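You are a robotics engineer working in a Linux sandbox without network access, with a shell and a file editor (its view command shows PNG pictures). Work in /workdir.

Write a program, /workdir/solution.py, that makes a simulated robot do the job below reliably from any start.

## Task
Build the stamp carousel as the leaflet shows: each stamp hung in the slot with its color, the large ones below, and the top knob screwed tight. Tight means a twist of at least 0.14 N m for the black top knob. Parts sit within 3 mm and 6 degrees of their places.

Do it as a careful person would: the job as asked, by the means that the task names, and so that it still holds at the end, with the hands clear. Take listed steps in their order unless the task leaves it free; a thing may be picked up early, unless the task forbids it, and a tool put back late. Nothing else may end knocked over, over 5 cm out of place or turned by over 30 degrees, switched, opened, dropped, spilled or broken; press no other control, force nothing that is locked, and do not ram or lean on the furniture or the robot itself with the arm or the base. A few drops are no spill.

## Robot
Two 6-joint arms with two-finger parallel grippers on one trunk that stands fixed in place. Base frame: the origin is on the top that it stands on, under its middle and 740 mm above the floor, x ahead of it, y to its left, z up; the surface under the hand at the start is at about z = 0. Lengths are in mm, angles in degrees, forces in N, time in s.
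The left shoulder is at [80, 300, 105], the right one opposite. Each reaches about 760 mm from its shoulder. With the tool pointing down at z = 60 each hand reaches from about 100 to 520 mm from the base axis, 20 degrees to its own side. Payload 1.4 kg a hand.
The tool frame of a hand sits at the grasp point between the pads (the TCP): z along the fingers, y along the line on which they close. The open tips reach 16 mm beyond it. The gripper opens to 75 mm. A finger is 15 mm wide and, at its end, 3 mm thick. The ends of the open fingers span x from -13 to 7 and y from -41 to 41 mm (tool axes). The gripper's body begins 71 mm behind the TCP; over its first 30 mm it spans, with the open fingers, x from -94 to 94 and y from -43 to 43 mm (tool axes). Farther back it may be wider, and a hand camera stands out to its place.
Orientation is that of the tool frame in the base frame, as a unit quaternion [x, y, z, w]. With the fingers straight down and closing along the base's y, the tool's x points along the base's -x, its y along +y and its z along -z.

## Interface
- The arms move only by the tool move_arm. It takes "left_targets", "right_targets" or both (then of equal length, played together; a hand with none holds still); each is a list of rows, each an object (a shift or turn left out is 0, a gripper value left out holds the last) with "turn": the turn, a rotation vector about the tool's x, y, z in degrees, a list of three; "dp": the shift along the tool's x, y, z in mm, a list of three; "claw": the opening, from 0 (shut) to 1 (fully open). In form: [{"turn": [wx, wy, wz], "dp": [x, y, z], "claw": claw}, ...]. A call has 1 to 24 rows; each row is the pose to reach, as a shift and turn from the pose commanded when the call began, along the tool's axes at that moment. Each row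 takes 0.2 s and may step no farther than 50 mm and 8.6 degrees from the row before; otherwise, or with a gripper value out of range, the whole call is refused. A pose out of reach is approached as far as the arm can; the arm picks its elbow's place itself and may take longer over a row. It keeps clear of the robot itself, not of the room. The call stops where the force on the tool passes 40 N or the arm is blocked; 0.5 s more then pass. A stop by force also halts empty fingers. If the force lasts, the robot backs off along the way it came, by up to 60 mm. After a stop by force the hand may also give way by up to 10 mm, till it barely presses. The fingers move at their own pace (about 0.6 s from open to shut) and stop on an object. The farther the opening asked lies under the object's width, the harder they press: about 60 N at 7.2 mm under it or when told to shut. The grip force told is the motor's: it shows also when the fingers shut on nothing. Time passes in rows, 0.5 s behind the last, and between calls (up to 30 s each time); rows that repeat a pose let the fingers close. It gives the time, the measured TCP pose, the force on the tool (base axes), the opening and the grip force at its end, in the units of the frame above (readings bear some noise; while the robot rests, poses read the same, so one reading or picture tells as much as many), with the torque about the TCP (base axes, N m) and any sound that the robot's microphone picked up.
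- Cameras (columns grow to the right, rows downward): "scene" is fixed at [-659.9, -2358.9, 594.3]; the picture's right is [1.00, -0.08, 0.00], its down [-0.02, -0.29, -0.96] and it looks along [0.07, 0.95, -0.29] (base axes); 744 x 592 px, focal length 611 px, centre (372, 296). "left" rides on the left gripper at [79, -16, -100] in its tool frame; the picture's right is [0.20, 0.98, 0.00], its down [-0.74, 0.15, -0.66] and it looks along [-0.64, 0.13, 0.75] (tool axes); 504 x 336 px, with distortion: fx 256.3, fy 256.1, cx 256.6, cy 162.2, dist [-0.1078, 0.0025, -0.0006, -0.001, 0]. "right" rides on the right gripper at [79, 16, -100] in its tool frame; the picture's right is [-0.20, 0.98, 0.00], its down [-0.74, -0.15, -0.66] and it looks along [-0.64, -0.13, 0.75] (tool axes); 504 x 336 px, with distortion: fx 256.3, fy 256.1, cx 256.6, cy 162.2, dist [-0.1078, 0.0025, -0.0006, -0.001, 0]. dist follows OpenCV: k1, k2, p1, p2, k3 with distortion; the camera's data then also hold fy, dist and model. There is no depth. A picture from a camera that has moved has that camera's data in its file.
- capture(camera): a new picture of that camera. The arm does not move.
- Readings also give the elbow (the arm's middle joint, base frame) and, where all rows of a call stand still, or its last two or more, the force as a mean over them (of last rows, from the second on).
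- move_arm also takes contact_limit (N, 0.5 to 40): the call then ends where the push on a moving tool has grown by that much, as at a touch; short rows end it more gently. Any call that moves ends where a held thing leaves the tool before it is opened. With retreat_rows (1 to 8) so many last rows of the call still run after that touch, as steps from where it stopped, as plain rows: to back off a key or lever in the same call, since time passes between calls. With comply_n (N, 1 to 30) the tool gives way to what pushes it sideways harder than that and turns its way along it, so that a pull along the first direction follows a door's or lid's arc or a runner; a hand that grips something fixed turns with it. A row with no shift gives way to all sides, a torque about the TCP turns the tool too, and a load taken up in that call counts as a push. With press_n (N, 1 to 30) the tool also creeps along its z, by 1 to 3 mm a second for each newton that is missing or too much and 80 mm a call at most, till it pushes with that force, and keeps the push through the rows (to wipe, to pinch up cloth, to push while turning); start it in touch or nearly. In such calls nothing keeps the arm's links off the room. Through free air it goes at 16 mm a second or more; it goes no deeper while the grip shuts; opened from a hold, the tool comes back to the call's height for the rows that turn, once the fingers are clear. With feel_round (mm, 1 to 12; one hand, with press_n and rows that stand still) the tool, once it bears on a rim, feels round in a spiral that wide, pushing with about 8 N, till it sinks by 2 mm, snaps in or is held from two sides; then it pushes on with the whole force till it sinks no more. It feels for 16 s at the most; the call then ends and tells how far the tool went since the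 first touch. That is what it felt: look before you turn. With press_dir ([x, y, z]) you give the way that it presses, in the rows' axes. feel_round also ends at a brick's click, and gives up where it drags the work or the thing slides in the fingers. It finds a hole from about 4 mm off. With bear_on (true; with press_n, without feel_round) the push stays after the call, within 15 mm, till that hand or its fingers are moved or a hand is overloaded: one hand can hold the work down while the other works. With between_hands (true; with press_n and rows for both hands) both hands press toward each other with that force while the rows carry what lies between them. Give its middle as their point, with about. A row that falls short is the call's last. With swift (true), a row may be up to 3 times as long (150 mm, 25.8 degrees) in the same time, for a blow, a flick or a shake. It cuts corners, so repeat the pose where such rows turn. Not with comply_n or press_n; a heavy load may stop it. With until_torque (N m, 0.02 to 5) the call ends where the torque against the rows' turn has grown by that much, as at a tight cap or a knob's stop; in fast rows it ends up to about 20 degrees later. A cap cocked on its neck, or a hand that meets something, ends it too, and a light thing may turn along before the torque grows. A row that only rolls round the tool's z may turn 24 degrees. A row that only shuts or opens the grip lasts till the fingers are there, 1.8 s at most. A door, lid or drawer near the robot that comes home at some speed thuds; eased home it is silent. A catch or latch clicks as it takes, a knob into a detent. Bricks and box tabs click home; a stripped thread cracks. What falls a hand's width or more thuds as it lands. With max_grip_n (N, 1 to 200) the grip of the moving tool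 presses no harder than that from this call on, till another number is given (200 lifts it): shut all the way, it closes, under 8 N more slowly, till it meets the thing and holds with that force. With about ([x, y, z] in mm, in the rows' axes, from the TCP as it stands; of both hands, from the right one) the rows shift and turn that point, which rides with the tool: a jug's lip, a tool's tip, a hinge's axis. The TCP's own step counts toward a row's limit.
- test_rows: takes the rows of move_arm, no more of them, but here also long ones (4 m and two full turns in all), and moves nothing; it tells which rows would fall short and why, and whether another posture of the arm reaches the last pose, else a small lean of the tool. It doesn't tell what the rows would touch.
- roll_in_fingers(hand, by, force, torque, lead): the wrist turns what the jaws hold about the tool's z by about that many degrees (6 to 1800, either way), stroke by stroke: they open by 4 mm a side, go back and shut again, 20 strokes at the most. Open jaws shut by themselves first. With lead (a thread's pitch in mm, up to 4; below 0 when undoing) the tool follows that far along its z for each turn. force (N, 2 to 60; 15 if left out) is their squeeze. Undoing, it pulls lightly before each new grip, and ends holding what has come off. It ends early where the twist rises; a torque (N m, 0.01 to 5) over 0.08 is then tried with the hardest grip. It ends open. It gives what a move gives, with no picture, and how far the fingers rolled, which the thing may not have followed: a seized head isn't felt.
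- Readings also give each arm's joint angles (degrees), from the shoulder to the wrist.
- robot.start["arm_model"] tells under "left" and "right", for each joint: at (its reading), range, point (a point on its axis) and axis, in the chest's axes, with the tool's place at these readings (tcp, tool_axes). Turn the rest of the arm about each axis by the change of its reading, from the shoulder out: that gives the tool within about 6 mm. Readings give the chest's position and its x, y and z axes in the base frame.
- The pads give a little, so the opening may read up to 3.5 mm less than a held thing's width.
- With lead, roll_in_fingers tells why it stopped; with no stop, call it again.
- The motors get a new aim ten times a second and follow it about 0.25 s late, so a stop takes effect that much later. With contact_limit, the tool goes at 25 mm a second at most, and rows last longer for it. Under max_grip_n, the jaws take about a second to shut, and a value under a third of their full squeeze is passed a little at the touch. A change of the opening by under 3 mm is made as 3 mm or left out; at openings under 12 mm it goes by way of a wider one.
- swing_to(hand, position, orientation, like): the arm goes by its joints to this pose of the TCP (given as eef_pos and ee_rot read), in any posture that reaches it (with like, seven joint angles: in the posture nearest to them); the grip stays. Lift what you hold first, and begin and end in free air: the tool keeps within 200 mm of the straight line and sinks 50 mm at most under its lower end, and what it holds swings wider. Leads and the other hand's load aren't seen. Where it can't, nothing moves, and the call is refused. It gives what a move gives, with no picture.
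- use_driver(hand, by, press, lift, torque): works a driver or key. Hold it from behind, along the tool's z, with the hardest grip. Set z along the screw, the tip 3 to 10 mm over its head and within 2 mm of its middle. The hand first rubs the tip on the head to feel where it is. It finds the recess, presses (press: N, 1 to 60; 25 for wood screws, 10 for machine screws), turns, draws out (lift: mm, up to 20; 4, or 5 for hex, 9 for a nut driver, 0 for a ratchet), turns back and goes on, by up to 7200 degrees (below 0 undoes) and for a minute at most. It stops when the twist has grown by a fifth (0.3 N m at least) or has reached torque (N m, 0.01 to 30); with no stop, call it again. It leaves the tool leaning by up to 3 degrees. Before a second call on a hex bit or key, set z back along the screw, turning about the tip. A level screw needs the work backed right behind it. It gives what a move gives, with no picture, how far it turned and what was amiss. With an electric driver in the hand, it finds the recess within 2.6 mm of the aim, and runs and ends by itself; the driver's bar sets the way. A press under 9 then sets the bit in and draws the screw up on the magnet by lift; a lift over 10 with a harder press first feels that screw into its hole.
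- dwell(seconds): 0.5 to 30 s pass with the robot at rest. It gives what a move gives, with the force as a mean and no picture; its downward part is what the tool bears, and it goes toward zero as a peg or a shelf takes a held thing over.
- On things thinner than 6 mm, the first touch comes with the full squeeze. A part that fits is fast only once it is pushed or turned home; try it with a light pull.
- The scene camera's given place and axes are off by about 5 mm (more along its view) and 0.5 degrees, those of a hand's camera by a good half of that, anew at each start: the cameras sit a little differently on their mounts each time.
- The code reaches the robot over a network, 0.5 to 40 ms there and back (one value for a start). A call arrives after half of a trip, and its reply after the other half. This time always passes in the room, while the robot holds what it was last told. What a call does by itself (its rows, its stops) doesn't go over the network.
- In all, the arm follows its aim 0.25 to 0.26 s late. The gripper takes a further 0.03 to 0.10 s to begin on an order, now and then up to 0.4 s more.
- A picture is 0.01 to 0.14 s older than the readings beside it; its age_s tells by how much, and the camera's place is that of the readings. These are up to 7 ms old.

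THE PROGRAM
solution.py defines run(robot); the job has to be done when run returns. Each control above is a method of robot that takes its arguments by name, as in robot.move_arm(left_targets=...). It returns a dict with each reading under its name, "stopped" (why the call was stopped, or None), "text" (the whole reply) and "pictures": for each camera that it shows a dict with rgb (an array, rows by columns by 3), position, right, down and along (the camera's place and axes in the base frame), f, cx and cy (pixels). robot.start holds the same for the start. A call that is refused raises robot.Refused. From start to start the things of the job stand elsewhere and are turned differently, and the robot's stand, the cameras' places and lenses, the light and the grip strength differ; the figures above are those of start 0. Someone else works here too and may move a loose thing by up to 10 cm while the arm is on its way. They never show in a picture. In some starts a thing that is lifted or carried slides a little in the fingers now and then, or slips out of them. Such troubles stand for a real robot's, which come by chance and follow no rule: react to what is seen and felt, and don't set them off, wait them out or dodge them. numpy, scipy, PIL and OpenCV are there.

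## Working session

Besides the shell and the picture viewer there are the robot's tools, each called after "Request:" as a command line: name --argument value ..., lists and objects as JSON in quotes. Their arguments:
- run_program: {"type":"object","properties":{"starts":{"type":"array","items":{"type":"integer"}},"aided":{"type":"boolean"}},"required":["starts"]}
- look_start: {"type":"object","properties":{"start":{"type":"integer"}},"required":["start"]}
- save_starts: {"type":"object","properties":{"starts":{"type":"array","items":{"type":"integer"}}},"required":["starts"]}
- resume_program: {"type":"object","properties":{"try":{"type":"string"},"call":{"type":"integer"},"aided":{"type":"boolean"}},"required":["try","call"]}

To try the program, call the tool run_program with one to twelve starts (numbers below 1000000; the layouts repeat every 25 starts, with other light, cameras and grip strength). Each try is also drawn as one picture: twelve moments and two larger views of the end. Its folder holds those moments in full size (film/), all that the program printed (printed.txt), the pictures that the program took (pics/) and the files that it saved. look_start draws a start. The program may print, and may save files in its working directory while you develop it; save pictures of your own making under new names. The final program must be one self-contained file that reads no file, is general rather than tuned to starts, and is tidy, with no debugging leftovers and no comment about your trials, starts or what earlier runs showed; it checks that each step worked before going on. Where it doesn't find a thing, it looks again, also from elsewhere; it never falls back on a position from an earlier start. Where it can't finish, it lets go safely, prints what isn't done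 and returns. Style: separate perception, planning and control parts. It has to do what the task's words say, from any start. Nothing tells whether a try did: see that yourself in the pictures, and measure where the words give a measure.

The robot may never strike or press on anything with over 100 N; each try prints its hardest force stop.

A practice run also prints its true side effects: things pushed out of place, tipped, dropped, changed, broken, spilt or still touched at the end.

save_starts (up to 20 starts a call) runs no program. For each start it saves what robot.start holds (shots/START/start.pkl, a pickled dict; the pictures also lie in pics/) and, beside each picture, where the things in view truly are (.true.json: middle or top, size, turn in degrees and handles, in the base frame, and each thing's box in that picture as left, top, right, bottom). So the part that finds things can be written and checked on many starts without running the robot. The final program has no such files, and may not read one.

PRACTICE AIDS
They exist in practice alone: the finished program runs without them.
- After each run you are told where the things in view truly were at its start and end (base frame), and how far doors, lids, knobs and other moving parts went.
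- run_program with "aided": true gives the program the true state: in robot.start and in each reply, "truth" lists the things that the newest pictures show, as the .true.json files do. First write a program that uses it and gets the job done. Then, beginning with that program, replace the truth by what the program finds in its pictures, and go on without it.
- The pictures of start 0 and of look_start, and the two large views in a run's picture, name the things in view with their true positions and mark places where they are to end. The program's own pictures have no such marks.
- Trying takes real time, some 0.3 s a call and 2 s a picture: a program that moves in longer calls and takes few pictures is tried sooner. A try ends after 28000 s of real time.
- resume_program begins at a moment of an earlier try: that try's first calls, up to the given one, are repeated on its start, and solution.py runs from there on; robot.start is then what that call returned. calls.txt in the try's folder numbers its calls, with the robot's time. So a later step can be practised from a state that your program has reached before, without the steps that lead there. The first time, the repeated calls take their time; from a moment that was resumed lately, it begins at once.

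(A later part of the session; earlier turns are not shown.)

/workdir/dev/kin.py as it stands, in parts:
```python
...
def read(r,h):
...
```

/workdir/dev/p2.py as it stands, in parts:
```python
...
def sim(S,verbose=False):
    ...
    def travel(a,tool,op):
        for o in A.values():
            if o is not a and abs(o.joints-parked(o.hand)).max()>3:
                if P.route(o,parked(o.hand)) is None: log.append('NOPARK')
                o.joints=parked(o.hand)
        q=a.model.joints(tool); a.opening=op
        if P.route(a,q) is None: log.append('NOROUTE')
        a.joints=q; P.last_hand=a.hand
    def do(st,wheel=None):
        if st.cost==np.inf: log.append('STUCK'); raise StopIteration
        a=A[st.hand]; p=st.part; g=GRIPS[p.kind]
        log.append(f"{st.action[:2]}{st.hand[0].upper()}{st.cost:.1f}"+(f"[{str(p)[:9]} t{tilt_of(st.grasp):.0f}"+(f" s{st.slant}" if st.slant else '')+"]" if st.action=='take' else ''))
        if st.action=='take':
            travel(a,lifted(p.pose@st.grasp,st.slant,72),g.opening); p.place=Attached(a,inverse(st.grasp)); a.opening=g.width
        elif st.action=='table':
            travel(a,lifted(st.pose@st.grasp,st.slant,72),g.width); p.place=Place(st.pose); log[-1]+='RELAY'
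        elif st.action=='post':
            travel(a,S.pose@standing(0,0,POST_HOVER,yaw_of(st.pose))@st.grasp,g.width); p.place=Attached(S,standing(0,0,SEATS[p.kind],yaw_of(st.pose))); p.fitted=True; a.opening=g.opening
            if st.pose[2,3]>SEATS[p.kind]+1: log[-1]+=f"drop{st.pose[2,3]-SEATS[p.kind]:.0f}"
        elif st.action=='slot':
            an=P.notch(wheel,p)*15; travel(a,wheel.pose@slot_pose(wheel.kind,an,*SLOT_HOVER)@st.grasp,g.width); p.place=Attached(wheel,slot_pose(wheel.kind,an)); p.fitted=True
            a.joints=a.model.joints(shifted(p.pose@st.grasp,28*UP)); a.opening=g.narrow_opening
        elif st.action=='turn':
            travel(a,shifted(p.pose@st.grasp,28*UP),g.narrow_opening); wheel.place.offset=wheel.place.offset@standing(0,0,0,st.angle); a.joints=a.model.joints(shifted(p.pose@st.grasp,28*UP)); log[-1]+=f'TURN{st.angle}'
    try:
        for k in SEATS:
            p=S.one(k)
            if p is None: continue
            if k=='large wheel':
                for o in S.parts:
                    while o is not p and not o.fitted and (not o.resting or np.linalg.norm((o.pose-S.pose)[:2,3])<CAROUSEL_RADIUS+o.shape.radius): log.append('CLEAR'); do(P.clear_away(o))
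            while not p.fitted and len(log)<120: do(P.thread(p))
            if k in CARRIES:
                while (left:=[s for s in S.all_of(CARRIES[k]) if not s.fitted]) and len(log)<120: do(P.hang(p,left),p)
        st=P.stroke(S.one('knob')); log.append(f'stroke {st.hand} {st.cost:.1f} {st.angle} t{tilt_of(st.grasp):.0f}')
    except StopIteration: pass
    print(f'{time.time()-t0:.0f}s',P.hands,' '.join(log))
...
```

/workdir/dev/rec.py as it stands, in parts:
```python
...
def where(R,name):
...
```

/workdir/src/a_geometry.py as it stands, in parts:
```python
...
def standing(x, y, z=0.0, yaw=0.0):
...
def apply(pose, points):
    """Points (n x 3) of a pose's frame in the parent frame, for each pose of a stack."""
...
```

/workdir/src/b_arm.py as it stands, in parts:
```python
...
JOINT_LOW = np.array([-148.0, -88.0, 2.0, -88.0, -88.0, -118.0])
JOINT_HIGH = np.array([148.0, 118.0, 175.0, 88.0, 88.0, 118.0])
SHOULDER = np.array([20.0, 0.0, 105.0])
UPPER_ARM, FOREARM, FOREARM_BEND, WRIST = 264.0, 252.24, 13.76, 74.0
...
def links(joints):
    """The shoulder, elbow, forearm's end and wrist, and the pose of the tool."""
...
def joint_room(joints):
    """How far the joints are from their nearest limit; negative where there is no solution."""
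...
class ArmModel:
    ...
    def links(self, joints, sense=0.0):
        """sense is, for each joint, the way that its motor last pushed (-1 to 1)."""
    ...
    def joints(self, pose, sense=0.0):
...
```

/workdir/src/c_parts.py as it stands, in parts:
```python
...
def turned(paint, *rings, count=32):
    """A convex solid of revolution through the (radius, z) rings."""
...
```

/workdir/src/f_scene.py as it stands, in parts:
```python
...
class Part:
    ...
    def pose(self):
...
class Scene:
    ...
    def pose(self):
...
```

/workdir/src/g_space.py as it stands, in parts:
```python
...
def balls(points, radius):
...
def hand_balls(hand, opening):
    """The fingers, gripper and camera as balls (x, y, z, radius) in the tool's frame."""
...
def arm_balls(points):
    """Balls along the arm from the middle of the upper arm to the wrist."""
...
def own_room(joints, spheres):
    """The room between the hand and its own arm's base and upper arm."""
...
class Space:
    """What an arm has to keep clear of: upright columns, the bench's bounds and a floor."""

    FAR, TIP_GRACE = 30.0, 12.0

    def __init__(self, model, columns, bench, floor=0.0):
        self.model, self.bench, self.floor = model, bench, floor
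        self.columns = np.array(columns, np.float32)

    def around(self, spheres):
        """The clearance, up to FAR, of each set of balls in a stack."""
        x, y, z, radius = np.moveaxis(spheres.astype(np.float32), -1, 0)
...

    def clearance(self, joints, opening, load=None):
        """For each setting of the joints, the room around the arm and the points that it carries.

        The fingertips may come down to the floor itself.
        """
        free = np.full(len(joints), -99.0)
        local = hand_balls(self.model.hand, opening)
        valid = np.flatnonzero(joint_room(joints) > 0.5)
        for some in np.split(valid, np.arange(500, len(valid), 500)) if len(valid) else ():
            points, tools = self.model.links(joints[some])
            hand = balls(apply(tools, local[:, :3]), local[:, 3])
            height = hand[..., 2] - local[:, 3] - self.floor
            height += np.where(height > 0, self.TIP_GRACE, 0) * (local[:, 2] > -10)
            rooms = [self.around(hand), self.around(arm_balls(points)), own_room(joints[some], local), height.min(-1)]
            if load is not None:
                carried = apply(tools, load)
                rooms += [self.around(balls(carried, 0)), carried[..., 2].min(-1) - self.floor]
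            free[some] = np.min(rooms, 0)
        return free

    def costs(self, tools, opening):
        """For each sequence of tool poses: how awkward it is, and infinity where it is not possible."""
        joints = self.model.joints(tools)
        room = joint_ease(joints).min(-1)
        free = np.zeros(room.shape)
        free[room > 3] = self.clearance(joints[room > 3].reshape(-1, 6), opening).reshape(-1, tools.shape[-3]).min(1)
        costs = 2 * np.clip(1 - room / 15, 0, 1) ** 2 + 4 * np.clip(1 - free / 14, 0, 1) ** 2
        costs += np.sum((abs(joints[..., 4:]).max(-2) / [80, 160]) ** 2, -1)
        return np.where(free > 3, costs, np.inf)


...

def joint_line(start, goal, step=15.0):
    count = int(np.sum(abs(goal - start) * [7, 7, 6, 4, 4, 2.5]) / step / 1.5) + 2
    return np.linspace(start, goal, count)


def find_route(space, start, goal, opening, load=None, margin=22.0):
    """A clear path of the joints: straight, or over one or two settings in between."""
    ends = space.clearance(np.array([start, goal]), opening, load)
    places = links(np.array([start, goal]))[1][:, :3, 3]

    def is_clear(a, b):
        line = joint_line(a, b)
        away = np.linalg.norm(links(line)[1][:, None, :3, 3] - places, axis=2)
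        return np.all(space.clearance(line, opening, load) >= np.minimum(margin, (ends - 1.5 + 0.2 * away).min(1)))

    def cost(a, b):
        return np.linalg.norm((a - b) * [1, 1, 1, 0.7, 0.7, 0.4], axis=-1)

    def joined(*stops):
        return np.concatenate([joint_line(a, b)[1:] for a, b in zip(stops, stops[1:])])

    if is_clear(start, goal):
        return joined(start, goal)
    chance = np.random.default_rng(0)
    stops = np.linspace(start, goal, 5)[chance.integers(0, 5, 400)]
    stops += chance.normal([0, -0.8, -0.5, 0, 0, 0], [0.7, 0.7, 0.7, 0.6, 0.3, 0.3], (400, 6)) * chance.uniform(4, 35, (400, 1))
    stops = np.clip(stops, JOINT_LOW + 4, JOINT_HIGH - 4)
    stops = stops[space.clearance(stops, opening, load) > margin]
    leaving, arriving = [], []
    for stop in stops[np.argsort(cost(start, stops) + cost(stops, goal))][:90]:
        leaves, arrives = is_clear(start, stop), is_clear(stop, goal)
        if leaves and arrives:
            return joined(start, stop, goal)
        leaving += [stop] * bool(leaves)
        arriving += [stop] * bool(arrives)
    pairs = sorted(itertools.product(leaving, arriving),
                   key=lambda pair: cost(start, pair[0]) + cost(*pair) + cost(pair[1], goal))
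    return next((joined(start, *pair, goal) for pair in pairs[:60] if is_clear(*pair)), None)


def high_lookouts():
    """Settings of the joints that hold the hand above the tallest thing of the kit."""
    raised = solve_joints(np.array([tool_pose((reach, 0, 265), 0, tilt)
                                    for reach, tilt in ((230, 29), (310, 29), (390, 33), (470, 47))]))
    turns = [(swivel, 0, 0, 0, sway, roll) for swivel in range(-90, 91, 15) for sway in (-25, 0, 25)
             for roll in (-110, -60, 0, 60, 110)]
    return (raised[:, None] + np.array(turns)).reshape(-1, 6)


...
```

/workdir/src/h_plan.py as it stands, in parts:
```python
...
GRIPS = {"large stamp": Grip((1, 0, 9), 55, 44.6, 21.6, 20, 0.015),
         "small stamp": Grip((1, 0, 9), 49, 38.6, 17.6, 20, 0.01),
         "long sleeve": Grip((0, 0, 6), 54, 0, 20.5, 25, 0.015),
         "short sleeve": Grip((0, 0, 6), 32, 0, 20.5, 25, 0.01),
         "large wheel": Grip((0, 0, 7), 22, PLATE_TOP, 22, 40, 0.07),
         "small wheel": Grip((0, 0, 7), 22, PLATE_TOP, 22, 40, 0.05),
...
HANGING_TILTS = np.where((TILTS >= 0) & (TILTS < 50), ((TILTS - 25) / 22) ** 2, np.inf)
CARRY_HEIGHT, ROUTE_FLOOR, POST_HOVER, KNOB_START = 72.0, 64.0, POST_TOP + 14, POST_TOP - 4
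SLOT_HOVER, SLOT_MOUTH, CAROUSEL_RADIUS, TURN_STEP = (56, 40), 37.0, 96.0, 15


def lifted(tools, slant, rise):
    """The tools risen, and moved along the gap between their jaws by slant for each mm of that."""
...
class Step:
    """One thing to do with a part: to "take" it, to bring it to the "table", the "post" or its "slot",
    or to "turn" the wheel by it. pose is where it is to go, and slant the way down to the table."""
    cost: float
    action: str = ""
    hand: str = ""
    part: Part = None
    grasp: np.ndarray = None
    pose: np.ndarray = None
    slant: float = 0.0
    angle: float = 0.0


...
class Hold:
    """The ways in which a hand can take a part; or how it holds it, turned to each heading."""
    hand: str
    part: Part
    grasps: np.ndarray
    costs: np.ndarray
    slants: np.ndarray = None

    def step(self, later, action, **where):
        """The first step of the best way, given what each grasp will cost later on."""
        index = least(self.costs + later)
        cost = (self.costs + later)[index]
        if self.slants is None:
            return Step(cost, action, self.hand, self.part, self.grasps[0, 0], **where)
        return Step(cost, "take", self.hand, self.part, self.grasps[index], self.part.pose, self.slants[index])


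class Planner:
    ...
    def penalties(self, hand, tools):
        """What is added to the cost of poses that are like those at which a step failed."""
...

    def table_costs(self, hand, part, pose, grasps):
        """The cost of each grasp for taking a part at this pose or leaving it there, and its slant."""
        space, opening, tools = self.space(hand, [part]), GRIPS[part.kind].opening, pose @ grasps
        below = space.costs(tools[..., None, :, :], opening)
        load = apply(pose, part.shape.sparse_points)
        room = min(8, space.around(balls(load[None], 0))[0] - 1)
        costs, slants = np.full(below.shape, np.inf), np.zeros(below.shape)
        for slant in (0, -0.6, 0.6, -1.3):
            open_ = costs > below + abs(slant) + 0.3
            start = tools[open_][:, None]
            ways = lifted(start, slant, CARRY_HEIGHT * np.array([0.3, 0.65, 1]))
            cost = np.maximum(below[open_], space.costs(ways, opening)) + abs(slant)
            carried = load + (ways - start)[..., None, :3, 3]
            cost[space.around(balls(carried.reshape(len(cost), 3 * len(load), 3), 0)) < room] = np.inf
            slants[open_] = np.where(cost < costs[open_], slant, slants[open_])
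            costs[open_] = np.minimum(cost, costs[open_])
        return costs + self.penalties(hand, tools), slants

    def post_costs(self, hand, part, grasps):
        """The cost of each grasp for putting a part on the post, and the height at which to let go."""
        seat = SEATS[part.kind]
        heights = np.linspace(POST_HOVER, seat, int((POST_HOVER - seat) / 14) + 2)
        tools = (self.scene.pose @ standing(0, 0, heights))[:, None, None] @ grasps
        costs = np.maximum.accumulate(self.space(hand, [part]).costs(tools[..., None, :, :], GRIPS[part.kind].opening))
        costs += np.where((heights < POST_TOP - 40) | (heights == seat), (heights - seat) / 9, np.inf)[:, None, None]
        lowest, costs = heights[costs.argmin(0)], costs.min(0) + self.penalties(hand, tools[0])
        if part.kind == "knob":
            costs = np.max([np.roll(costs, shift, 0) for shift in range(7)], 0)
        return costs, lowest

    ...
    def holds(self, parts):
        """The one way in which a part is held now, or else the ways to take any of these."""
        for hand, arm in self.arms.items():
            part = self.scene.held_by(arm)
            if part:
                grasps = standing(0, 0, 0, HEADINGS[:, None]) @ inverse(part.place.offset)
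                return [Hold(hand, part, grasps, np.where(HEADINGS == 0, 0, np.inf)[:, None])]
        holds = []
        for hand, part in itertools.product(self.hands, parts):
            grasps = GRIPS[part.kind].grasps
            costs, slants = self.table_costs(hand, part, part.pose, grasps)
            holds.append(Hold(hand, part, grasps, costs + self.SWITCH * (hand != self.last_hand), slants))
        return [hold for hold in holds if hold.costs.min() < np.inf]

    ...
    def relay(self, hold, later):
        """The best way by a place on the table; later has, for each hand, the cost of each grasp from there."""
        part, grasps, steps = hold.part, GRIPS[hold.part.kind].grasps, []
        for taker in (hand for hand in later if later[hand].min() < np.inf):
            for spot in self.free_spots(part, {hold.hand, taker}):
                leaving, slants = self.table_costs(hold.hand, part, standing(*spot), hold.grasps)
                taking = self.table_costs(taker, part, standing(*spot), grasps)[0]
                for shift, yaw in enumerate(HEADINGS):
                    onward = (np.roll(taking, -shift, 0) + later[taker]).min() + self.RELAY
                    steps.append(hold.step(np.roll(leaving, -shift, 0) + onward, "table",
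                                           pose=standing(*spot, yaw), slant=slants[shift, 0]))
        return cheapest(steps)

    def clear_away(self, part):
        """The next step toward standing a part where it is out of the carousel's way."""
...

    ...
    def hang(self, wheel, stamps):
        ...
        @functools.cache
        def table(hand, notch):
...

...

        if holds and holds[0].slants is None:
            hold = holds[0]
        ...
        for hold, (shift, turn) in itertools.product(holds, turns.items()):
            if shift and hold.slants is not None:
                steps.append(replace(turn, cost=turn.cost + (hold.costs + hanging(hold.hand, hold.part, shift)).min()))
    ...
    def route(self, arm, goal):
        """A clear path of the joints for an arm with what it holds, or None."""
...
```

```bash
cd /workdir; python - <<'E'
p='src/g_space.py'; s=open(p).read()
a=s.index('    def clearance(self'); b=s.index('    def costs(self')
s=s[:a]+'''    def rooms(self, joints, opening, load=None):
        """For each setting of the joints: the room around the arm and the points that it carries,
        and their height. The fingertips count as higher than they are, as they have to reach down."""
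        free, height = np.full((2, len(joints)), -99.0)
        local = hand_balls(self.model.hand, opening)
        valid = np.flatnonzero(joint_room(joints) > 0.5)
        for some in np.split(valid, np.arange(500, len(valid), 500)) if len(valid) else ():
            points, tools = self.model.links(joints[some])
            hand = balls(apply(tools, local[:, :3]), local[:, 3])
            height[some] = np.min(hand[..., 2] - local[:, 3] + self.TIP_GRACE * (local[:, 2] > -10), -1)
            free[some] = np.min([self.around(hand), self.around(arm_balls(points)), own_room(joints[some], local)], 0)
            if load is not None:
                carried = apply(tools, load)
                height[some] = np.minimum(height[some], carried[..., 2].min(-1))
                free[some] = np.minimum(free[some], self.around(balls(carried, 0)))
        return free, height

    def clearance(self, joints, opening):
        free, height = self.rooms(joints, opening)
        return np.minimum(free, height - self.floor)

'''+s[b:]
a=s.index('    ends = space.clearance(np.array([start, goal])'); b=s.index('    def cost(a, b)')
s=s[:a]+'''    tightest, lowest = space.rooms(np.array([start, goal]), opening, load)
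    places = links(np.array([start, goal]))[1][:, :3, 3]

    def clear(settings):
        """Near the ends, the room and the height need only grow from what they are there."""
        away = np.linalg.norm(links(settings)[1][:, None, :3, 3] - places, axis=2)
        free, height = space.rooms(settings, opening, load)
        return ((free >= np.minimum(margin, (tightest - 1.5 + 0.15 * away).min(1)))
                & (height >= np.minimum(space.floor + margin, (lowest - 3 + 0.2 * away).min(1))))

    def is_clear(a, b):
        return clear(joint_line(a, b)).all()

'''+s[b:]
s=s.replace("stops = stops[space.clearance(stops, opening, load) > margin]","stops = stops[clear(stops)]")
s=s.replace("FAR, TIP_GRACE = 30.0, 12.0","FAR, TIP_GRACE = 30.0, 11.0")
open(p,'w').write(s)

p='src/h_plan.py'; s=open(p).read()
a=s.index('    def table_costs('); b=s.index('    def post_costs(')
s=s[:a]+'''    def table_costs(self, hand, part, pose, grasps, built=False):
        """The cost of each grasp for taking a part at this pose or leaving it there, and the number
        of its way up. With built, the carousel counts as finished."""
        space = self.space(hand, [part], [apply(self.scene.pose, hull) for hull in FINISHED] * built)
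        opening, tools = GRIPS[part.kind].opening, pose @ grasps
        below = space.costs(tools[..., None, :, :], opening)
        load = apply(pose, part.shape.sparse_points)
        room = min(8, space.around(balls(load[None], 0))[0] - 1)
        costs, ways = np.full(below.shape, np.inf), np.zeros(below.shape, int)
        for number, (slant, rise, extra) in enumerate(WAYS):
            open_ = costs > below + extra + 0.3
            start = tools[open_][:, None]
            poses = lifted(start, slant, rise * np.array([0.3, 0.65, 1]))
            cost = np.maximum(below[open_], space.costs(poses, opening)) + extra
            carried = load + (poses - start)[..., None, :3, 3]
            cost[space.around(balls(carried.reshape(len(cost), 3 * len(load), 3), 0)) < room] = np.inf
            ways[open_] = np.where(cost < costs[open_], number, ways[open_])
            costs[open_] = np.minimum(cost, costs[open_])
        return costs + self.penalties(hand, tools), ways

'''+s[b:]
s=s.replace('''CARRY_HEIGHT, ROUTE_FLOOR, POST_HOVER, KNOB_START = 72.0, 64.0, POST_TOP + 14, POST_TOP - 4
SLOT_HOVER, SLOT_MOUTH, CAROUSEL_RADIUS, TURN_STEP = (56, 40), 37.0, 96.0, 15
''','''# Straight ways up from the table: their slant, their rise and their cost.
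WAYS = ((0, 74, 0), (-0.6, 74, 0.6), (0.6, 74, 0.6), (-1.3, 74, 1.3), (0.6, 32, 2), (-0.6, 32, 2), (1.8, 24, 2.5))
ROUTE_FLOOR, POST_HOVER, SLOT_HOVER, SLOT_MOUTH, TURN_STEP = 64.0, POST_TOP + 14, (56, 40), 37.0, 15
CAROUSEL_RADIUS = 96.0
FINISHED = [turned("", (88, 40), (88, 107)).points, turned("", (71, 120), (71, 182)).points]
''')
s=s.replace('''pose is where it is to go, and slant the way down to the table."""''','''pose is where it is or is to go, way one of WAYS."""''')
s=s.replace("    slant: float = 0.0\n    angle","    way: int = 0\n    angle")
s=s.replace("slants: np.ndarray = None","ways: np.ndarray = None").replace("self.slants","self.ways").replace("hold.slants","hold.ways").replace("holds[0].slants","holds[0].ways")
s=s.replace("costs, slants = self.table_costs","costs, ways = self.table_costs").replace("(hand != self.last_hand), slants))","(hand != self.last_hand), ways))")
s=s.replace("leaving, slants =","leaving, ways =").replace("slant=slants[shift, 0]","way=ways[shift, 0]")
s=s.replace("taking = self.table_costs(taker, part, standing(*spot), grasps)[0]","taking = self.table_costs(taker, part, standing(*spot), grasps, built=True)[0]")
s=s.replace('''    def clear_away(self, part):''','''    def in_the_way(self, part):
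        """Whether the carousel would touch a part, or make it too hard to take."""
        distance = np.linalg.norm(part.pose[:2, 3] - self.scene.pose[:2, 3]) - part.shape.radius
        return distance < CAROUSEL_RADIUS or (distance < 2 * CAROUSEL_RADIUS and all(
            self.table_costs(hand, part, part.pose, GRIPS[part.kind].grasps, built=True)[0].min() > 2.5
            for hand in self.hands))

    def clear_away(self, part):''')
open(p,'w').write(s)
p='dev/p2.py'; s=open(p).read()
s=s.replace("st.slant,72","*WAYS[st.way][:2]").replace('f" s{st.slant}" if st.slant','f" w{st.way}" if st.way').replace("np.linalg.norm((o.pose-S.pose)[:2,3])<CAROUSEL_RADIUS+o.shape.radius","P.in_the_way(o)")
s=s.replace("if P.route(a,q) is None: log.append('NOROUTE')","if P.route(a,q) is None: log.append(f'NOROUTE{a.joints.round()}{q.round()}')")
open(p,'w').write(s)
E
cd dev; python p2.py 111 122 124 108 121 113 104
```

```text
111 22s ['left', 'right'] taR1.0[long slee t60] poR0.2 CLEAR taR4.6[collar t25] CLEAR taR4.5 NOROUTE[26. 18. 91. 47.  9. 26.][-36. -14. 125.  44.   1.   6.]RELAY CLEAR taR4.5[small gre t12] CLEAR taR4.5RELAY taR2.0[large whe t-30] poR1.5 taR0.4[large red t12] slR0.0 taL0.5[large gre t25] slL0.1 taL0.4[large yel t33] slL0.1 taL0.4[large pur t25] slL0.4 taR1.1[large tea t40] slR0.1 taR1.0[large pin t25] slR0.4 tuR1.8TURN-105 taR0.2[large ora t25] slR0.2 taR0.5[large blu t33] slR0.2 taR0.4[short sle t33] poR0.0 taR0.0[small whe t33] poR0.0 taR0.1[small gre t25] slR0.1 taR0.4[small yel t33] slR0.1 taR0.4[small ora t25] slR0.2 tuR1.8TURN105 taR0.1[small blu t25] slR0.1 taR1.1[small bla t33] slR0.1 taR8.8[small red t-15 w4] taR5.5RELAY taL1.0[small red t40] slL0.1 taR0.5[collar t33] poR0.1 taR0.2[knob t33] poR0.2 stroke right -1.7 -90 t40
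122 16s ['left', 'right'] taL0.9[long slee t60] poL0.1 CLEAR taL4.5[small blu t33] CLEAR taL4.5RELAY taL2.7[large whe t-45] poL1.4 taL0.3[large pin t25] slL0.1 taL0.5[large yel t33] slL0.4 taL1.5[large gre t12] slL0.2 taL1.8[large ora t12] slL0.7 taL2.3[large red t12] NOROUTE[-25.   3.  99.  72.  -4. -18.][ 59.  -3. 103.  84. -14. -88.] slL0.6 taL2.7[large blu t40 w2] slL0.9 tuL1.7TURN-90 taL0.1[large tea t25] slL0.0 taL1.8[large pur t33] slL1.2 taL1.0[short sle t46] poL0.0 taL0.0[small whe t40] poL0.0 taL0.4[small red t33] slL0.3 taL0.5[small ora t33] slL0.1 taL0.7[small yel t33] slL0.5 taL0.7[small bla t33] slL0.1 taL1.0[small blu t25] slL0.6 tuL2.5TURN-75 taL0.9[small gre t25] slL0.1 taL0.1[collar t33] poL0.1 taL1.1[knob t33] poL0.4 stroke left -1.3 -70 t40
124 19s ['left', 'right'] taL1.1[long slee t60] poL0.3 CLEAR taL4.5[large red t33] CLEAR taL4.5RELAY taL2.1[large whe t-45] poL0.9 taL0.1[large tea t25] slL0.0 taL0.2[large ora t25] NOROUTE[ -7. -17. 117.  53.  -2.   2.][ 64.  20.  77.  58. -17. -29.] slL0.2 taL0.4[large pin t25] NOROUTE[ -8.  -4. 106.  54. -16. -31.][ 86. -26. 120.  71.  17.  58.] slL0.2 taL0.4[large yel t12] slL0.0 taL0.9[large blu t25] slL0.5 taL2.1[large red t12] slL0.7 tuL1.7TURN90 taL0.1[large gre t25] NOROUTE[ -9.  -3. 105.  57. -20. -41.][ 81.  17.  81.  55. -12. -17.] slL0.1 taL1.2[large pur t40] slL0.4 taL0.0[short sle t40] poL0.0 taL0.0[small whe t33] poL0.0 taL0.1[small ora t25] slL0.0 taL0.1[small blu t25] slL0.1 taL0.3[small bla t25] slL0.1 tuL1.9TURN-120 taL0.1[small red t25] slL0.1 taL0.2[small yel t33] slL0.1 tuL2.2TURN-120 taL0.4[small gre t33] slL0.1 taL0.1[collar t33] poL0.1 taL0.5[knob t33] poL0.2 stroke left -1.5 -80 t40
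108 17s ['left', 'right'] taL1.4[long slee t60] poL0.1 CLEAR taL4.5[large blu t12] CLEAR taL4.5RELAY CLEAR taL4.5[small ora t12] CLEAR taL4.5RELAY taL2.3[large whe t-45] poL1.0 taL0.3[large red t25] slL0.1 taL1.0[large yel t33] slL0.7 taL1.6[large pur t12] NOROUTE[-32.  -5. 109.  57. -25. -48.][ 64. -14. 113.  79. -11. -65.] slL0.7 taL1.8[large tea t12 w2] slL0.1 tuL1.7TURN-105 taL0.1[large blu t25] NOROUTE[-16. -14. 115.  67.  21.  50.][ 52.  -1. 104.  56.   1.   1.] slL0.1 taL2.0[large ora t25] slL1.8 taL0.0[short sle t40] poL0.0 taL0.0[small whe t40] poL0.0 taL0.2[small yel t25] slL0.1 taL0.2[small gre t33] slL0.0 taL0.3[small blu t33] slL0.0 taL0.6[small bla t25] slL0.3 taL0.6[small ora t33] slL0.1 tuL2.6TURN105 taL0.5[small red t25] slL0.3 taL0.1[collar t33] poL0.1 taL0.2[knob t40] poL0.2 stroke left -1.4 -80 t40
121 15s ['left', 'right'] CLEAR taR4.9[large tea t12] CLEAR taR4.5RELAY taR3.0[large whe t46] poR3.0drop14 taR0.2[large gre t25] slR0.1 taR0.2[large red t25] slR0.0 taR0.6[large blu t25] NOROUTE[ 15. -10. 112.  52.   1.   2.][ 85.  35.  52.  78. -23. -62.] slR0.2 taL0.6[large pur t33] slL0.0 taL0.3[large pin t33] slL0.0 taR1.3[large ora t33] slR0.6 taR1.7[large tea t25] slR1.0 taR2.1[large yel t25] slR1.0 taR0.2[short sle t33] poR0.0 taR0.0[small whe t33] poR0.0 taR0.2[small yel t25] slR0.0 taR0.4[small blu t33] slR0.2 taR1.3[small ora t25] slR1.2 taR1.6[small bla t33 w2] slR0.4 tuR1.9TURN90 taR0.3[small red t25] slR0.1 taR0.7[small gre t25] slR0.4 taR0.1[collar t33] poR0.1 taR0.3[knob t33] poR0.2 stroke right -1.7 -90 t40
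113 19s ['left', 'right'] taR0.9[long slee t60] poR0.1 CLEAR taR4.5[short sle t25] CLEAR taR4.5RELAY CLEAR taR4.5[large yel t12] CLEAR taR4.5RELAY taL2.7[large whe t-45] poL1.1 taL0.0[large pin t25] slL0.0 taL0.1[large red t25] slL0.1 taL0.2[large gre t25] slL0.1 taL0.5[large tea t25] slL0.3 taR0.5[large yel t25] slR0.1 taL1.4[large ora t25] slL0.6 taL2.2[large pur t46] slL1.0 taR2.8[large blu t46 w1] slR0.6 taR0.0[short sle t40] poR0.0 taR0.0[small whe t40] poR0.0 taR0.1[small yel t25] slR0.0 taR0.1[small bla t33] slR0.0 taL0.5[small gre t33] slL0.0 taL0.2[small blu t25] slL0.0 taL0.9[small ora t40] slL0.2 tuL3.8TURN-120 taR1.3[small red t40] slR0.4 taR0.1[collar t33] poR0.1 taR0.2[knob t40] poR0.2 stroke left -1.6 -90 t46
104 16s ['left', 'right'] taL0.9[long slee t60] poL0.1 taR2.1[large whe t-30] poR1.2 taR0.3[large red t25] slR0.2 taR0.5[large pur t25] slR0.1 taL0.6[large pin t33] slL0.0 taL0.2[large tea t25] slL0.2 taR1.7[large blu t33] slR0.5 taR1.3[large gre t12] slR0.8 taR2.2[large yel t46 w1] slR0.1 tuR2.9TURN120 taR1.3[large ora t40 w1] slR0.1 taR1.7[short sle t52] poR0.0 taR0.0[small whe t33] poR0.0 taR0.6[small gre t25] slR0.1 taR1.3[small bla t25] slR0.8 taR2.6[small red t25 w2] slR1.0 taR2.7[small yel t25 w2] slR0.6 tuR1.8TURN-105 taR0.2[small ora t25] slR0.1 taR0.8[small blu t25] slR0.3 taR0.5[collar t25] poR0.1 taR0.2[knob t33] poR0.2 stroke right -1.8 -90 t40
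```

```bash
cd /workdir; python - <<'E'
p='src/g_space.py'; s=open(p).read()
a=s.index('def find_route('); b=s.index('def high_lookouts')
s=s[:a]+'''def find_route(space, start, goal, opening, load=None, margin=22.0):
    """A clear path of the joints, or None. Trees grow from both ends, mostly upward, until they meet."""
    tightest, lowest = space.rooms(np.array([start, goal]), opening, load)
    places = links(np.array([start, goal]))[1][:, :3, 3]

    def farthest(a, b):
        """How far the line from a to b is clear. Near the ends, room and height need only grow."""
        line = joint_line(a, b)[1:]
        away = np.linalg.norm(links(line)[1][:, None, :3, 3] - places, axis=2)
        free, height = space.rooms(line, opening, load)
        clear = ((free >= np.minimum(margin, (tightest - 1.5 + 0.15 * away).min(1)))
                 & (height >= np.minimum(space.floor + margin, (lowest - 3 + 0.2 * away).min(1))))
        return b if clear.all() else line[clear.argmin() - 2] if clear.argmin() > 1 else None

    def grow(branches, target):
        branch = min(branches, key=lambda branch: np.linalg.norm((branch[-1] - target) * JOINT_LEVERS))
        tip = farthest(branch[-1], target)
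        if tip is not None:
            branches.append(branch + [tip])
        return tip

    def shortened(stops):
        stops = [a + (b - a) * share for a, b in zip(stops, stops[1:]) for share in (0, 0.33, 0.67)] + [goal]
        path, at = [start], 0
        while at < len(stops) - 1:
            at = next((to for to in range(len(stops) - 1, at, -1) if farthest(stops[at], stops[to]) is stops[to]), at + 1)
            path.extend(joint_line(path[-1], stops[at])[1:])
        return np.array(path[1:])

    chance, trees = np.random.default_rng(0), ([[start]], [[goal]])
    if farthest(start, goal) is goal:
        return joint_line(start, goal)[1:]
    for attempt in range(200):
        side = attempt % 2
        target = trees[side][chance.integers(len(trees[side]))][-1] + chance.uniform(8, 40) * chance.normal(
            [0, -0.7, -0.2, -0.3, 0, 0], [0.6, 0.6, 0.7, 0.6, 0.3, 0.4])
        tip = grow(trees[side], np.clip(target, JOINT_LOW + 4, JOINT_HIGH - 4))
        if tip is not None and grow(trees[1 - side], tip) is tip:
            return shortened(trees[0][-1] + trees[1][-1][-2::-1])
    return None


'''+s[b:]
s=s.replace("count = int(np.sum(abs(goal - start) * [7, 7, 6, 4, 4, 2.5]) / step / 1.5) + 2\n    return np.linspace(start, goal, count)","return np.linspace(start, goal, int(abs(goal - start) @ JOINT_LEVERS / 22) + 2)").replace("def joint_line(start, goal, step=15.0):","def joint_line(start, goal):")
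open(p,'w').write(s)
p='src/b_arm.py'; s=open(p).read()
s=s.replace("SHOULDER = np.array","JOINT_LEVERS = np.array([7, 7, 6, 4, 4, 2.5])\nSHOULDER = np.array",1)
open(p,'w').write(s)
p='dev/p2.py'; s=open(p).read()
s=s.replace("if P.route(a,q) is None: log.append(f'NOROUTE{a.joints.round()}{q.round()}')","t=time.time(); r=P.route(a,q)\n        if r is None: log.append(f'NOROUTE{a.joints.round()}{q.round()}')\n        elif len(r)>1.5*len(joint_line(a.joints,q)) or time.time()-t>.7: log.append(f'<{len(r)}/{len(joint_line(a.joints,q))} {time.time()-t:.1f}s>')")
open(p,'w').write(s)
E
cd dev; python p2.py 107 111 122 124 108 121 113 104 | grep -o -E '^[0-9]+ [0-9]+s|<[^>]*>|NOROUTE[^a-z]*|STUCK|NOPARK' | tr '\n' ' '
```

```text
107 7s <16/6 0.0s> <77/50 0.0s> <56/21 0.0s> <77/46 0.1s> <62/39 0.1s> 111 17s <85/52 0.0s> <45/28 0.0s> 122 9s <80/42 0.1s> <83/43 0.0s> <74/47 0.0s> <73/47 0.0s> 124 11s <82/26 0.1s> <64/41 0.0s> <65/38 0.0s> <86/57 0.0s> <40/26 0.0s> <80/47 0.0s> <63/29 0.0s> 108 12s <63/37 0.0s> <69/45 0.0s> <54/18 0.0s> <64/41 0.0s> 121 10s <85/55 0.0s> <35/23 0.0s> 113 13s <44/21 0.0s> <52/21 0.0s> <102/51 0.1s> <68/39 0.0s> 104 10s <59/21 0.0s> <47/30 0.0s> <67/42 0.1s> <100/57 0.2s> <59/39 0.5s> <74/38 0.0s> <96/46 0.0s> <75/46 0.3s> 
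```

```bash
cd /workdir; for r in 014 015 016; do echo == $r; cat runs/${r}_start6/solution.py | tail -n +3; tail -40 runs/${r}_start6/printed.txt | cut -c1-220; done
```

```text
== 014
from ex import *
def run(robot):
    R,A=setup6(robot,'/workdir/runs/011_start6/small.pkl'); x=X(R,A,[337.4,-17.4]); rng=np.random.default_rng(2)
    try:
        for k in range(12):
            a=A['right' if k%2 else 'left']; s=SIDES[a.hand]
            while 1:
                M=tool_pose([rng.uniform(260,470),s*rng.uniform(260,400),100],rng.uniform(-50,50),rng.uniform(5,45))
                if joint_room(a.model.joints(np.array([M,shifted(M,[0,0,50])]))).min()>6: break
            go(a,shifted(M,[0,0,50]),'rest'); e=[err(a,shifted(M,[0,0,50]))]; a.slide(M); e.append(err(a,M)); a.slide(M); e.append(err(a,M)); a.grip(0,25); e.append(err(a,M)); a.grip(50); print(*e)
        for a in A.values(): print(a.friction.terms.T)
        go(A['left'],tool_pose([300,260,170],-10,20))
        x.pick('left','collar',[101.2,70.6],-100,30,18.5,48,25,lift=120); go(x.a,tool_pose([200,120,250],-50,30)); x.thread(-48,189); go(x.a,tool_pose([300,260,170],-10,20))
        x.pick('right','knob',[337,-310.9],0,40,31,50,25); go(x.a,tool_pose([300,-200,260],20,40)); x.a.slide(x.tool([*x.F,218],95),speed=20); x.refit('knob'); check(R,'knob')
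        pickle.dump(x.inh,open('inh.pkl','wb'))
        a=x.a
        for z in (210,206,202,198,194):
            a.slide(x.tool([*x.F,z],95),speed=2,end='push'); print(z,x.held()[:3,3],a.strain.round(1))
        x.V.append(snap(a)); check(R,'on')
    finally: R.save(V=pack(x.V))
[ 2.32 -3.21 -0.24  1.  ] [-0.35  0.56  0.69  0.18] [-0.34  1.29 -1.02  0.3 ] [-0.31  1.54 -0.9   0.32]
[2.18 1.18 0.19 0.85] [ 0.18 -0.12  0.08  0.13] [ 0.12 -0.59  0.03  0.17] [ 0.1  -0.8   0.15  0.21]
[ 0.83 -0.05  1.39  0.65] [0.1  0.61 0.37 0.4 ] [0.24 0.89 0.51 0.29] [0.33 0.64 0.51 0.27]
[ 0.21 -1.57 -0.37  0.52] [-0.84  0.12 -0.72  0.34] [ 0.31 -0.37  0.08  0.22] [0.61 0.35 0.2  0.15]
[-0.15  0.85  0.2   0.31] [ 0.39 -0.51  1.5   0.22] [-0.44  0.02 -0.59  0.24] [-0.43  0.13 -0.48  0.28]
[ 1.08 -0.94  1.58  0.51] [ 0.99 -0.85  1.32  0.48] [ 0.35 -1.88 -0.25  0.24] [ 0.45 -1.7  -0.16  0.19]
[-2.9   0.67 -4.61  0.87] [ 0.18 -0.43  0.35  0.24] [ 0.04 -0.88  0.14  0.38] [ 0.03 -0.79  0.11  0.37]
[ 0.39 -3.23  0.33  0.7 ] [-0.01 -0.85  0.5   0.12] [0.42 0.43 0.68 0.23] [ 0.4  -0.07  0.86  0.21]
[ 1.35 -1.49 -0.2   0.58] [-0.45 -0.16  1.41  0.23] [-0.52  0.55 -0.33  0.46] [-0.45  1.17 -0.46  0.43]
[ 0.55 -3.14  0.89  0.75] [ 1.08 -0.87  0.74  0.2 ] [ 0.98 -0.4   0.66  0.19] [ 1.06 -0.79  0.75  0.21]
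[ 0.29  2.97 -0.03  0.43] [ 0.06 -0.11  0.73  0.22] [ 0.1  -0.39  0.85  0.36] [ 0.29 -0.3   0.96  0.37]
[ 1.6  -0.97  0.32  0.45] [ 0.97 -0.61  1.21  0.07] [ 0.96 -0.05  0.43  0.2 ] [ 0.95 -0.43  0.43  0.19]
[[ 0.57  0.32  0.44  1.06  1.19  0.8 ]
 [ 0.    0.14  0.13  0.38  0.8   0.  ]
 [-0.02 -0.13 -0.19 -0.03 -0.01 -0.04]]
[[ 0.46  0.41  0.47  1.03  0.81  0.84]
 [ 0.    0.15  0.13  0.38  0.8   0.  ]
 [ 0.09 -0.15 -0.18  0.09  0.04  0.1 ]]
 at [0.21 0.22 1.75 0.19]
collar width 25.2 [-0.12  0.01  1.73  0.21]
 inhand 0.99 75 [-1.65 -0.46  0.19  0.29  0.48 -0.57]
 inhand 0.91 76 [ 0.43 -0.   -0.24 -0.29 -0.26 -0.19]
  hover [ 0.62  0.36 -3.02]
 tap [-0.1  0.4 -8.3] [-1.  -1.   1.2 -1.1 -0.9 -0.7]
  down 189.0 [-0.63  0.79 -1.59] [ 0.1 -0.  -0.2 -0.1  0.1  0.4]
 at [0.44 0.63 0.17 0.28]
knob width 28.1 [0.38 0.17 0.32 0.22]
 inhand 0.93 74 [ 1.23  0.15 -0.29 -0.06  1.67 -0.34]
 inhand 0.77 73 [-0.4   0.17  0.7   0.03 -2.28  0.01]
checkpoint knob 90
210 [336.4  -18.73 207.77] [ 1.   0.9  0.8 -1.2  1.   1.2]
206 [336.26 -17.86 204.38] [ 0.7 -0.9  0.6 -0.9  0.4  0.6]
202 [336.36 -17.66 203.93] [-0.6 -1.1  1.6 -1.5 -1.3 -1.4]
198 [335.97 -17.24 203.65] [-0.9 -0.9  1.8 -1.5 -0.7 -1.4]
194 [336.25 -17.04 203.34] [-0.1 -0.4  1.5 -1.   1.6 -1.4]
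checkpoint on 96
== 015
from ex import *
def run(robot):
    R,A=setup6(robot,'/workdir/runs/014_start6/on.pkl'); x=X(R,A,[336.6,-17.4]); a=x.a=A['right']; x.inh=pickle.load(open('/workdir/runs/014_start6/inh.pkl','rb'))
    try:
        z=a.pose[2,3]; hi,lo=95,-4
        def arc(y0,y1,z,p): return [tool_pose([*p,z],y,40) for y in np.linspace(y0,y1,12)]
        off=(inverse(standing(*x.F,0,95))@a.pose)[:3,3]; print(off)
        def tp(y,z): return standing(*x.F,0,y)@tool_pose([off[0],off[1],z],0,40)
        zk=204
        for k in range(45):
            a.follow(a.joints_along(np.array([tp(y,zk+off[2]-203.3-1.5) for y in np.linspace(hi,lo,25)])),30,'push')
            st=a.strain; yaw=heading(a.pose[:3,2]); p=x.held()[:3,3]
            a.send([a.joints+a.friction.band(a.joints)[0]])
            a.grip(40)
            a.follow(a.joints_along(np.array([tp(y,zk+off[2]-203.3) for y in np.linspace(lo,hi,25)])),38)
            v=snap(a); f=fit_shape(v,SHAPES['knob'],inverse(v.pose)@standing(*x.F,zk),(2,2,3,1,1,1)); K=v.pose@f.pose; zk=K[2,3]
            if k%5==0: x.V.append(v)
            print(k,st.round(1),round(yaw,1),p.round(1),'knob',K[:3,3].round(1),round(f.support,2),[R.truth[n]['yaw'] for n in('large stamp wheel','small stamp wheel','carousel foot') if n in R.truth])
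            if zk<196.8: check(R,f'k{k}')
            a.grip(0,20); x.inh=inverse(a.pose)@standing(*x.F,zk,0)
            if k>3 and zk<196.8:
                n=globals().get('n',0)+1; globals()['n']=n
                if n>5: break
    finally: R.save(V=pack(x.V))
[ -0.91  -0.64 234.86]
0 [ 0.8  1.2 -1.4  1.8  0.6  2.3] -3.5 [338.  -17.2 203.9] knob [335.8 -15.9 204.1] 0.71 [-122.0, 65.0]
1 [ 0.7  0.9 -0.6  0.6  1.1  1.6] -3.5 [335.9 -17.4 203.2] knob [335.9 -16.1 204. ] 0.78 [-122.0, 65.0]
2 [ 0.5  1.1 -1.3  1.2  0.9  2. ] -3.4 [336.2 -17.4 202.9] knob [336.4 -16.3 203.6] 0.77 [-122.0, 65.0]
3 [ 0.6  1.1 -1.3  1.3  0.9  2. ] -3.4 [336.5 -17.2 202.9] knob [336.5 -15.8 203.1] 0.77 [-122.0, 65.0]
4 [ 0.7  1.1 -1.   1.3  1.1  2.1] -3.3 [336.1 -17.1 202.4] knob [336.5 -15.5 202.6] 0.8 [-122.0, 65.0]
5 [ 0.4  1.1 -1.   1.1  0.6  1.7] -3.6 [336.5 -17.3 201.6] knob [336.7 -16.  202. ] 0.81 [-122.0, 65.0]
6 [ 0.5  1.1 -1.1  1.3  0.9  2. ] -3.3 [335.9 -17.6 201.2] knob [336.6 -15.9 202. ] 0.83 [-122.0, 65.0]
7 [ 0.3  1.1 -1.1  1.4  0.7  2. ] -3.4 [336.7 -17.  201.3] knob [336.2 -15.6 201.9] 0.81 [-122.0, 65.0]
8 [ 0.6  1.2 -1.3  1.4  1.   2. ] -3.2 [336.2 -17.1 201.2] knob [336.4 -15.4 201.2] 0.83 [-122.0, 65.0]
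9 [ 0.7  1.  -1.   1.1  1.2  2.4] -3.1 [336.1 -17.  200.2] knob [336.7 -15.2 200.8] 0.84 [-122.0, 65.0]
10 [ 0.7  1.2 -1.5  1.4  1.2  2.5] -3.0 [336.8 -17.2 199.9] knob [336.2 -15.2 200.6] 0.77 [-122.0, 65.0]
11 [ 0.8  1.  -1.   1.2  1.1  1.6] -3.5 [336.1 -17.1 200.1] knob [336.3 -15.5 200.3] 0.86 [-122.0, 65.0]
12 [ 0.5  1.1 -1.1  1.   1.1  1.9] -3.2 [336.3 -17.4 199.5] knob [336.3 -15.4 199.7] 0.79 [-122.0, 65.0]
13 [ 0.4  1.1 -1.1  1.3  0.8  2.1] -3.4 [335.6 -17.5 199. ] knob [335.9 -16.1 200.2] 0.82 [-122.0, 65.0]
14 [ 0.5  1.  -1.4  1.5  0.8  1.6] -3.6 [336.1 -17.1 199.3] knob [336.6 -15.7 198.9] 0.77 [-122.0, 65.0]
15 [ 0.5  1.1 -1.1  1.4  0.7  2.2] -3.2 [336.1 -17.3 198.3] knob [336.  -15.8 199.2] 0.85 [-122.0, 65.0]
16 [ 0.8  1.  -1.1  1.4  0.9  1.9] -3.4 [336.2 -17.1 198.5] knob [336.6 -16.1 198.7] 0.8 [-122.0, 65.0]
17 [ 0.6  1.  -0.9  1.   0.9  1.8] -3.4 [336.5 -17.1 198. ] knob [336.1 -15.3 198.6] 0.76 [-122.0, 65.0]
18 [ 0.4  1.1 -1.3  1.4  0.7  1.7] -3.6 [335.7 -17.5 197.8] knob [336.1 -15.4 198.2] 0.8 [-122.0, 65.0]
19 [ 0.6  1.1 -1.1  1.5  0.8  2.1] -3.3 [336.3 -17.  197.3] knob [335.6 -15.8 197.9] 0.78 [-122.0, 65.0]
20 [ 0.6  1.  -0.9  1.1  1.   1.8] -3.5 [335.6 -17.4 197.1] knob [335.8 -15.  197.2] 0.82 [-122.0, 65.0]
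21 [ 0.5  1.2 -1.3  1.4  1.   2.7] -2.9 [335.4 -17.5 196.6] knob [335.8 -15.6 197. ] 0.85 [-122.0, 65.0]
Traceback (most recent call last):
  File "solution.py", line 13, in run
    a.follow(a.joints_along(np.array([tp(y,zk+off[2]-203.3-1.5) for y in np.linspace(hi,lo,25)])),30,'push')
    ~~~~~~~~^^^^^^^^^^^^^^^^^^^^^^^^^^^^^^^^^^^^^^^^^^^^^^^^^^^^^^^^^^^^^^^^^^^^^^^^^^^^^^^^^^^^^^^^^^^^^^^^
  File "/workdir/src/k_control.py", line 135, in follow
    self.send(commands)
    ~~~~~~~~~^^^^^^^^^^
  File "/workdir/src/k_control.py", line 117, in send
    raise Stopped(hindrance)
lib.Stopped: stopped in row 16 (right hand): the held thing left the tool; the commanded pose is now the measured one
== 016
from ex import *
def run(robot):
    R,A=setup6(robot,'/workdir/runs/014_start6/on.pkl'); x=X(R,A,[335.8,-16.0]); a=x.a=A['right']
    try:
        a.claw=0; a.synchronize(); a.grip(42)
        def tp(y,z): return tool_pose([*x.F,z],y,40)
        a.slide(tp(90,226),tp(90,218))
        x.V.append(snap(a))
        a.grip(0,40); print('w',a.opening)
        ys=np.arange(90,-5,-5.)
        for y0,y1 in zip(ys,ys[1:]):
            q=a.model.joints(np.array([tp(y,217.5) for y in np.linspace(y0,y1,3)[1:]]),a.sense)
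            if y0==90: prev=a.model.joints(tp(90,217.5),a.sense)
            sg=np.sign(q[-1]-prev); prev=q[-1]
            m,h=a.friction.band(q); a.send(q+m+h*sg)
            a.sense=sg
            r=a.reply; v=snap(a)
            print(y1,'yaw',round(heading(a.pose[:3,2]),1),a.pose[:3,3].round(1),'lag',(a.command-a.joints-m[-1 if m.ndim>1 else slice(None)]-h[-1]*sg).round(2),'T',r['right_wrist_torque'],'F',r['right_wrist_force'],a.opening,[R.truth[n]['yaw'] for n in('large stamp wheel','small stamp wheel','carousel foot','black top knob') if n in R.truth])
            if R.truth['small stamp wheel']['yaw']<50: break
        a.send([a.joints+a.friction.band(a.joints)[0]])
        a.grip(42); a.slide(tp(y1,250)); x.V.append(snap(a))
    finally: R.save(V=pack(x.V))
w 28.6
85.0 yaw 85.8 [335.2 -17.3 217.3] lag [ 0.19  0.06 -0.06 -0.46  0.51  1.4 ] T [0.12, 0.18, 0.47] F [7.8, 0.8, 4.5] 28.6 [-125.0, 62.0]
80.0 yaw 81.0 [332.8 -18.5 217.1] lag [-0.03  0.22 -0.06 -1.06  0.25  1.65] T [0.01, 0.21, 0.5] F [7.6, 1.4, 3.9] 28.6 [-129.0, 58.0]
75.0 yaw 76.6 [331.3 -19.  217.2] lag [-0.05  0.36 -0.13 -1.32  0.57  2.22] T [0.09, 0.0, 0.47] F [6.4, 0.1, 7.0] 28.6 [-132.0, 55.0]
70.0 yaw 71.9 [329.5 -18.4 217. ] lag [-0.28  0.42 -0.12 -1.51  0.67  2.29] T [0.01, -0.03, 0.48] F [5.7, 1.6, 3.9] 28.6 [-135.0, 52.0]
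65.0 yaw 67.6 [328.3 -17.4 217. ] lag [-0.36  0.57 -0.36 -1.26  1.18  2.7 ] T [-0.02, -0.06, 0.52] F [5.7, 2.3, 4.3] 28.6 [-138.0, 49.0]
```

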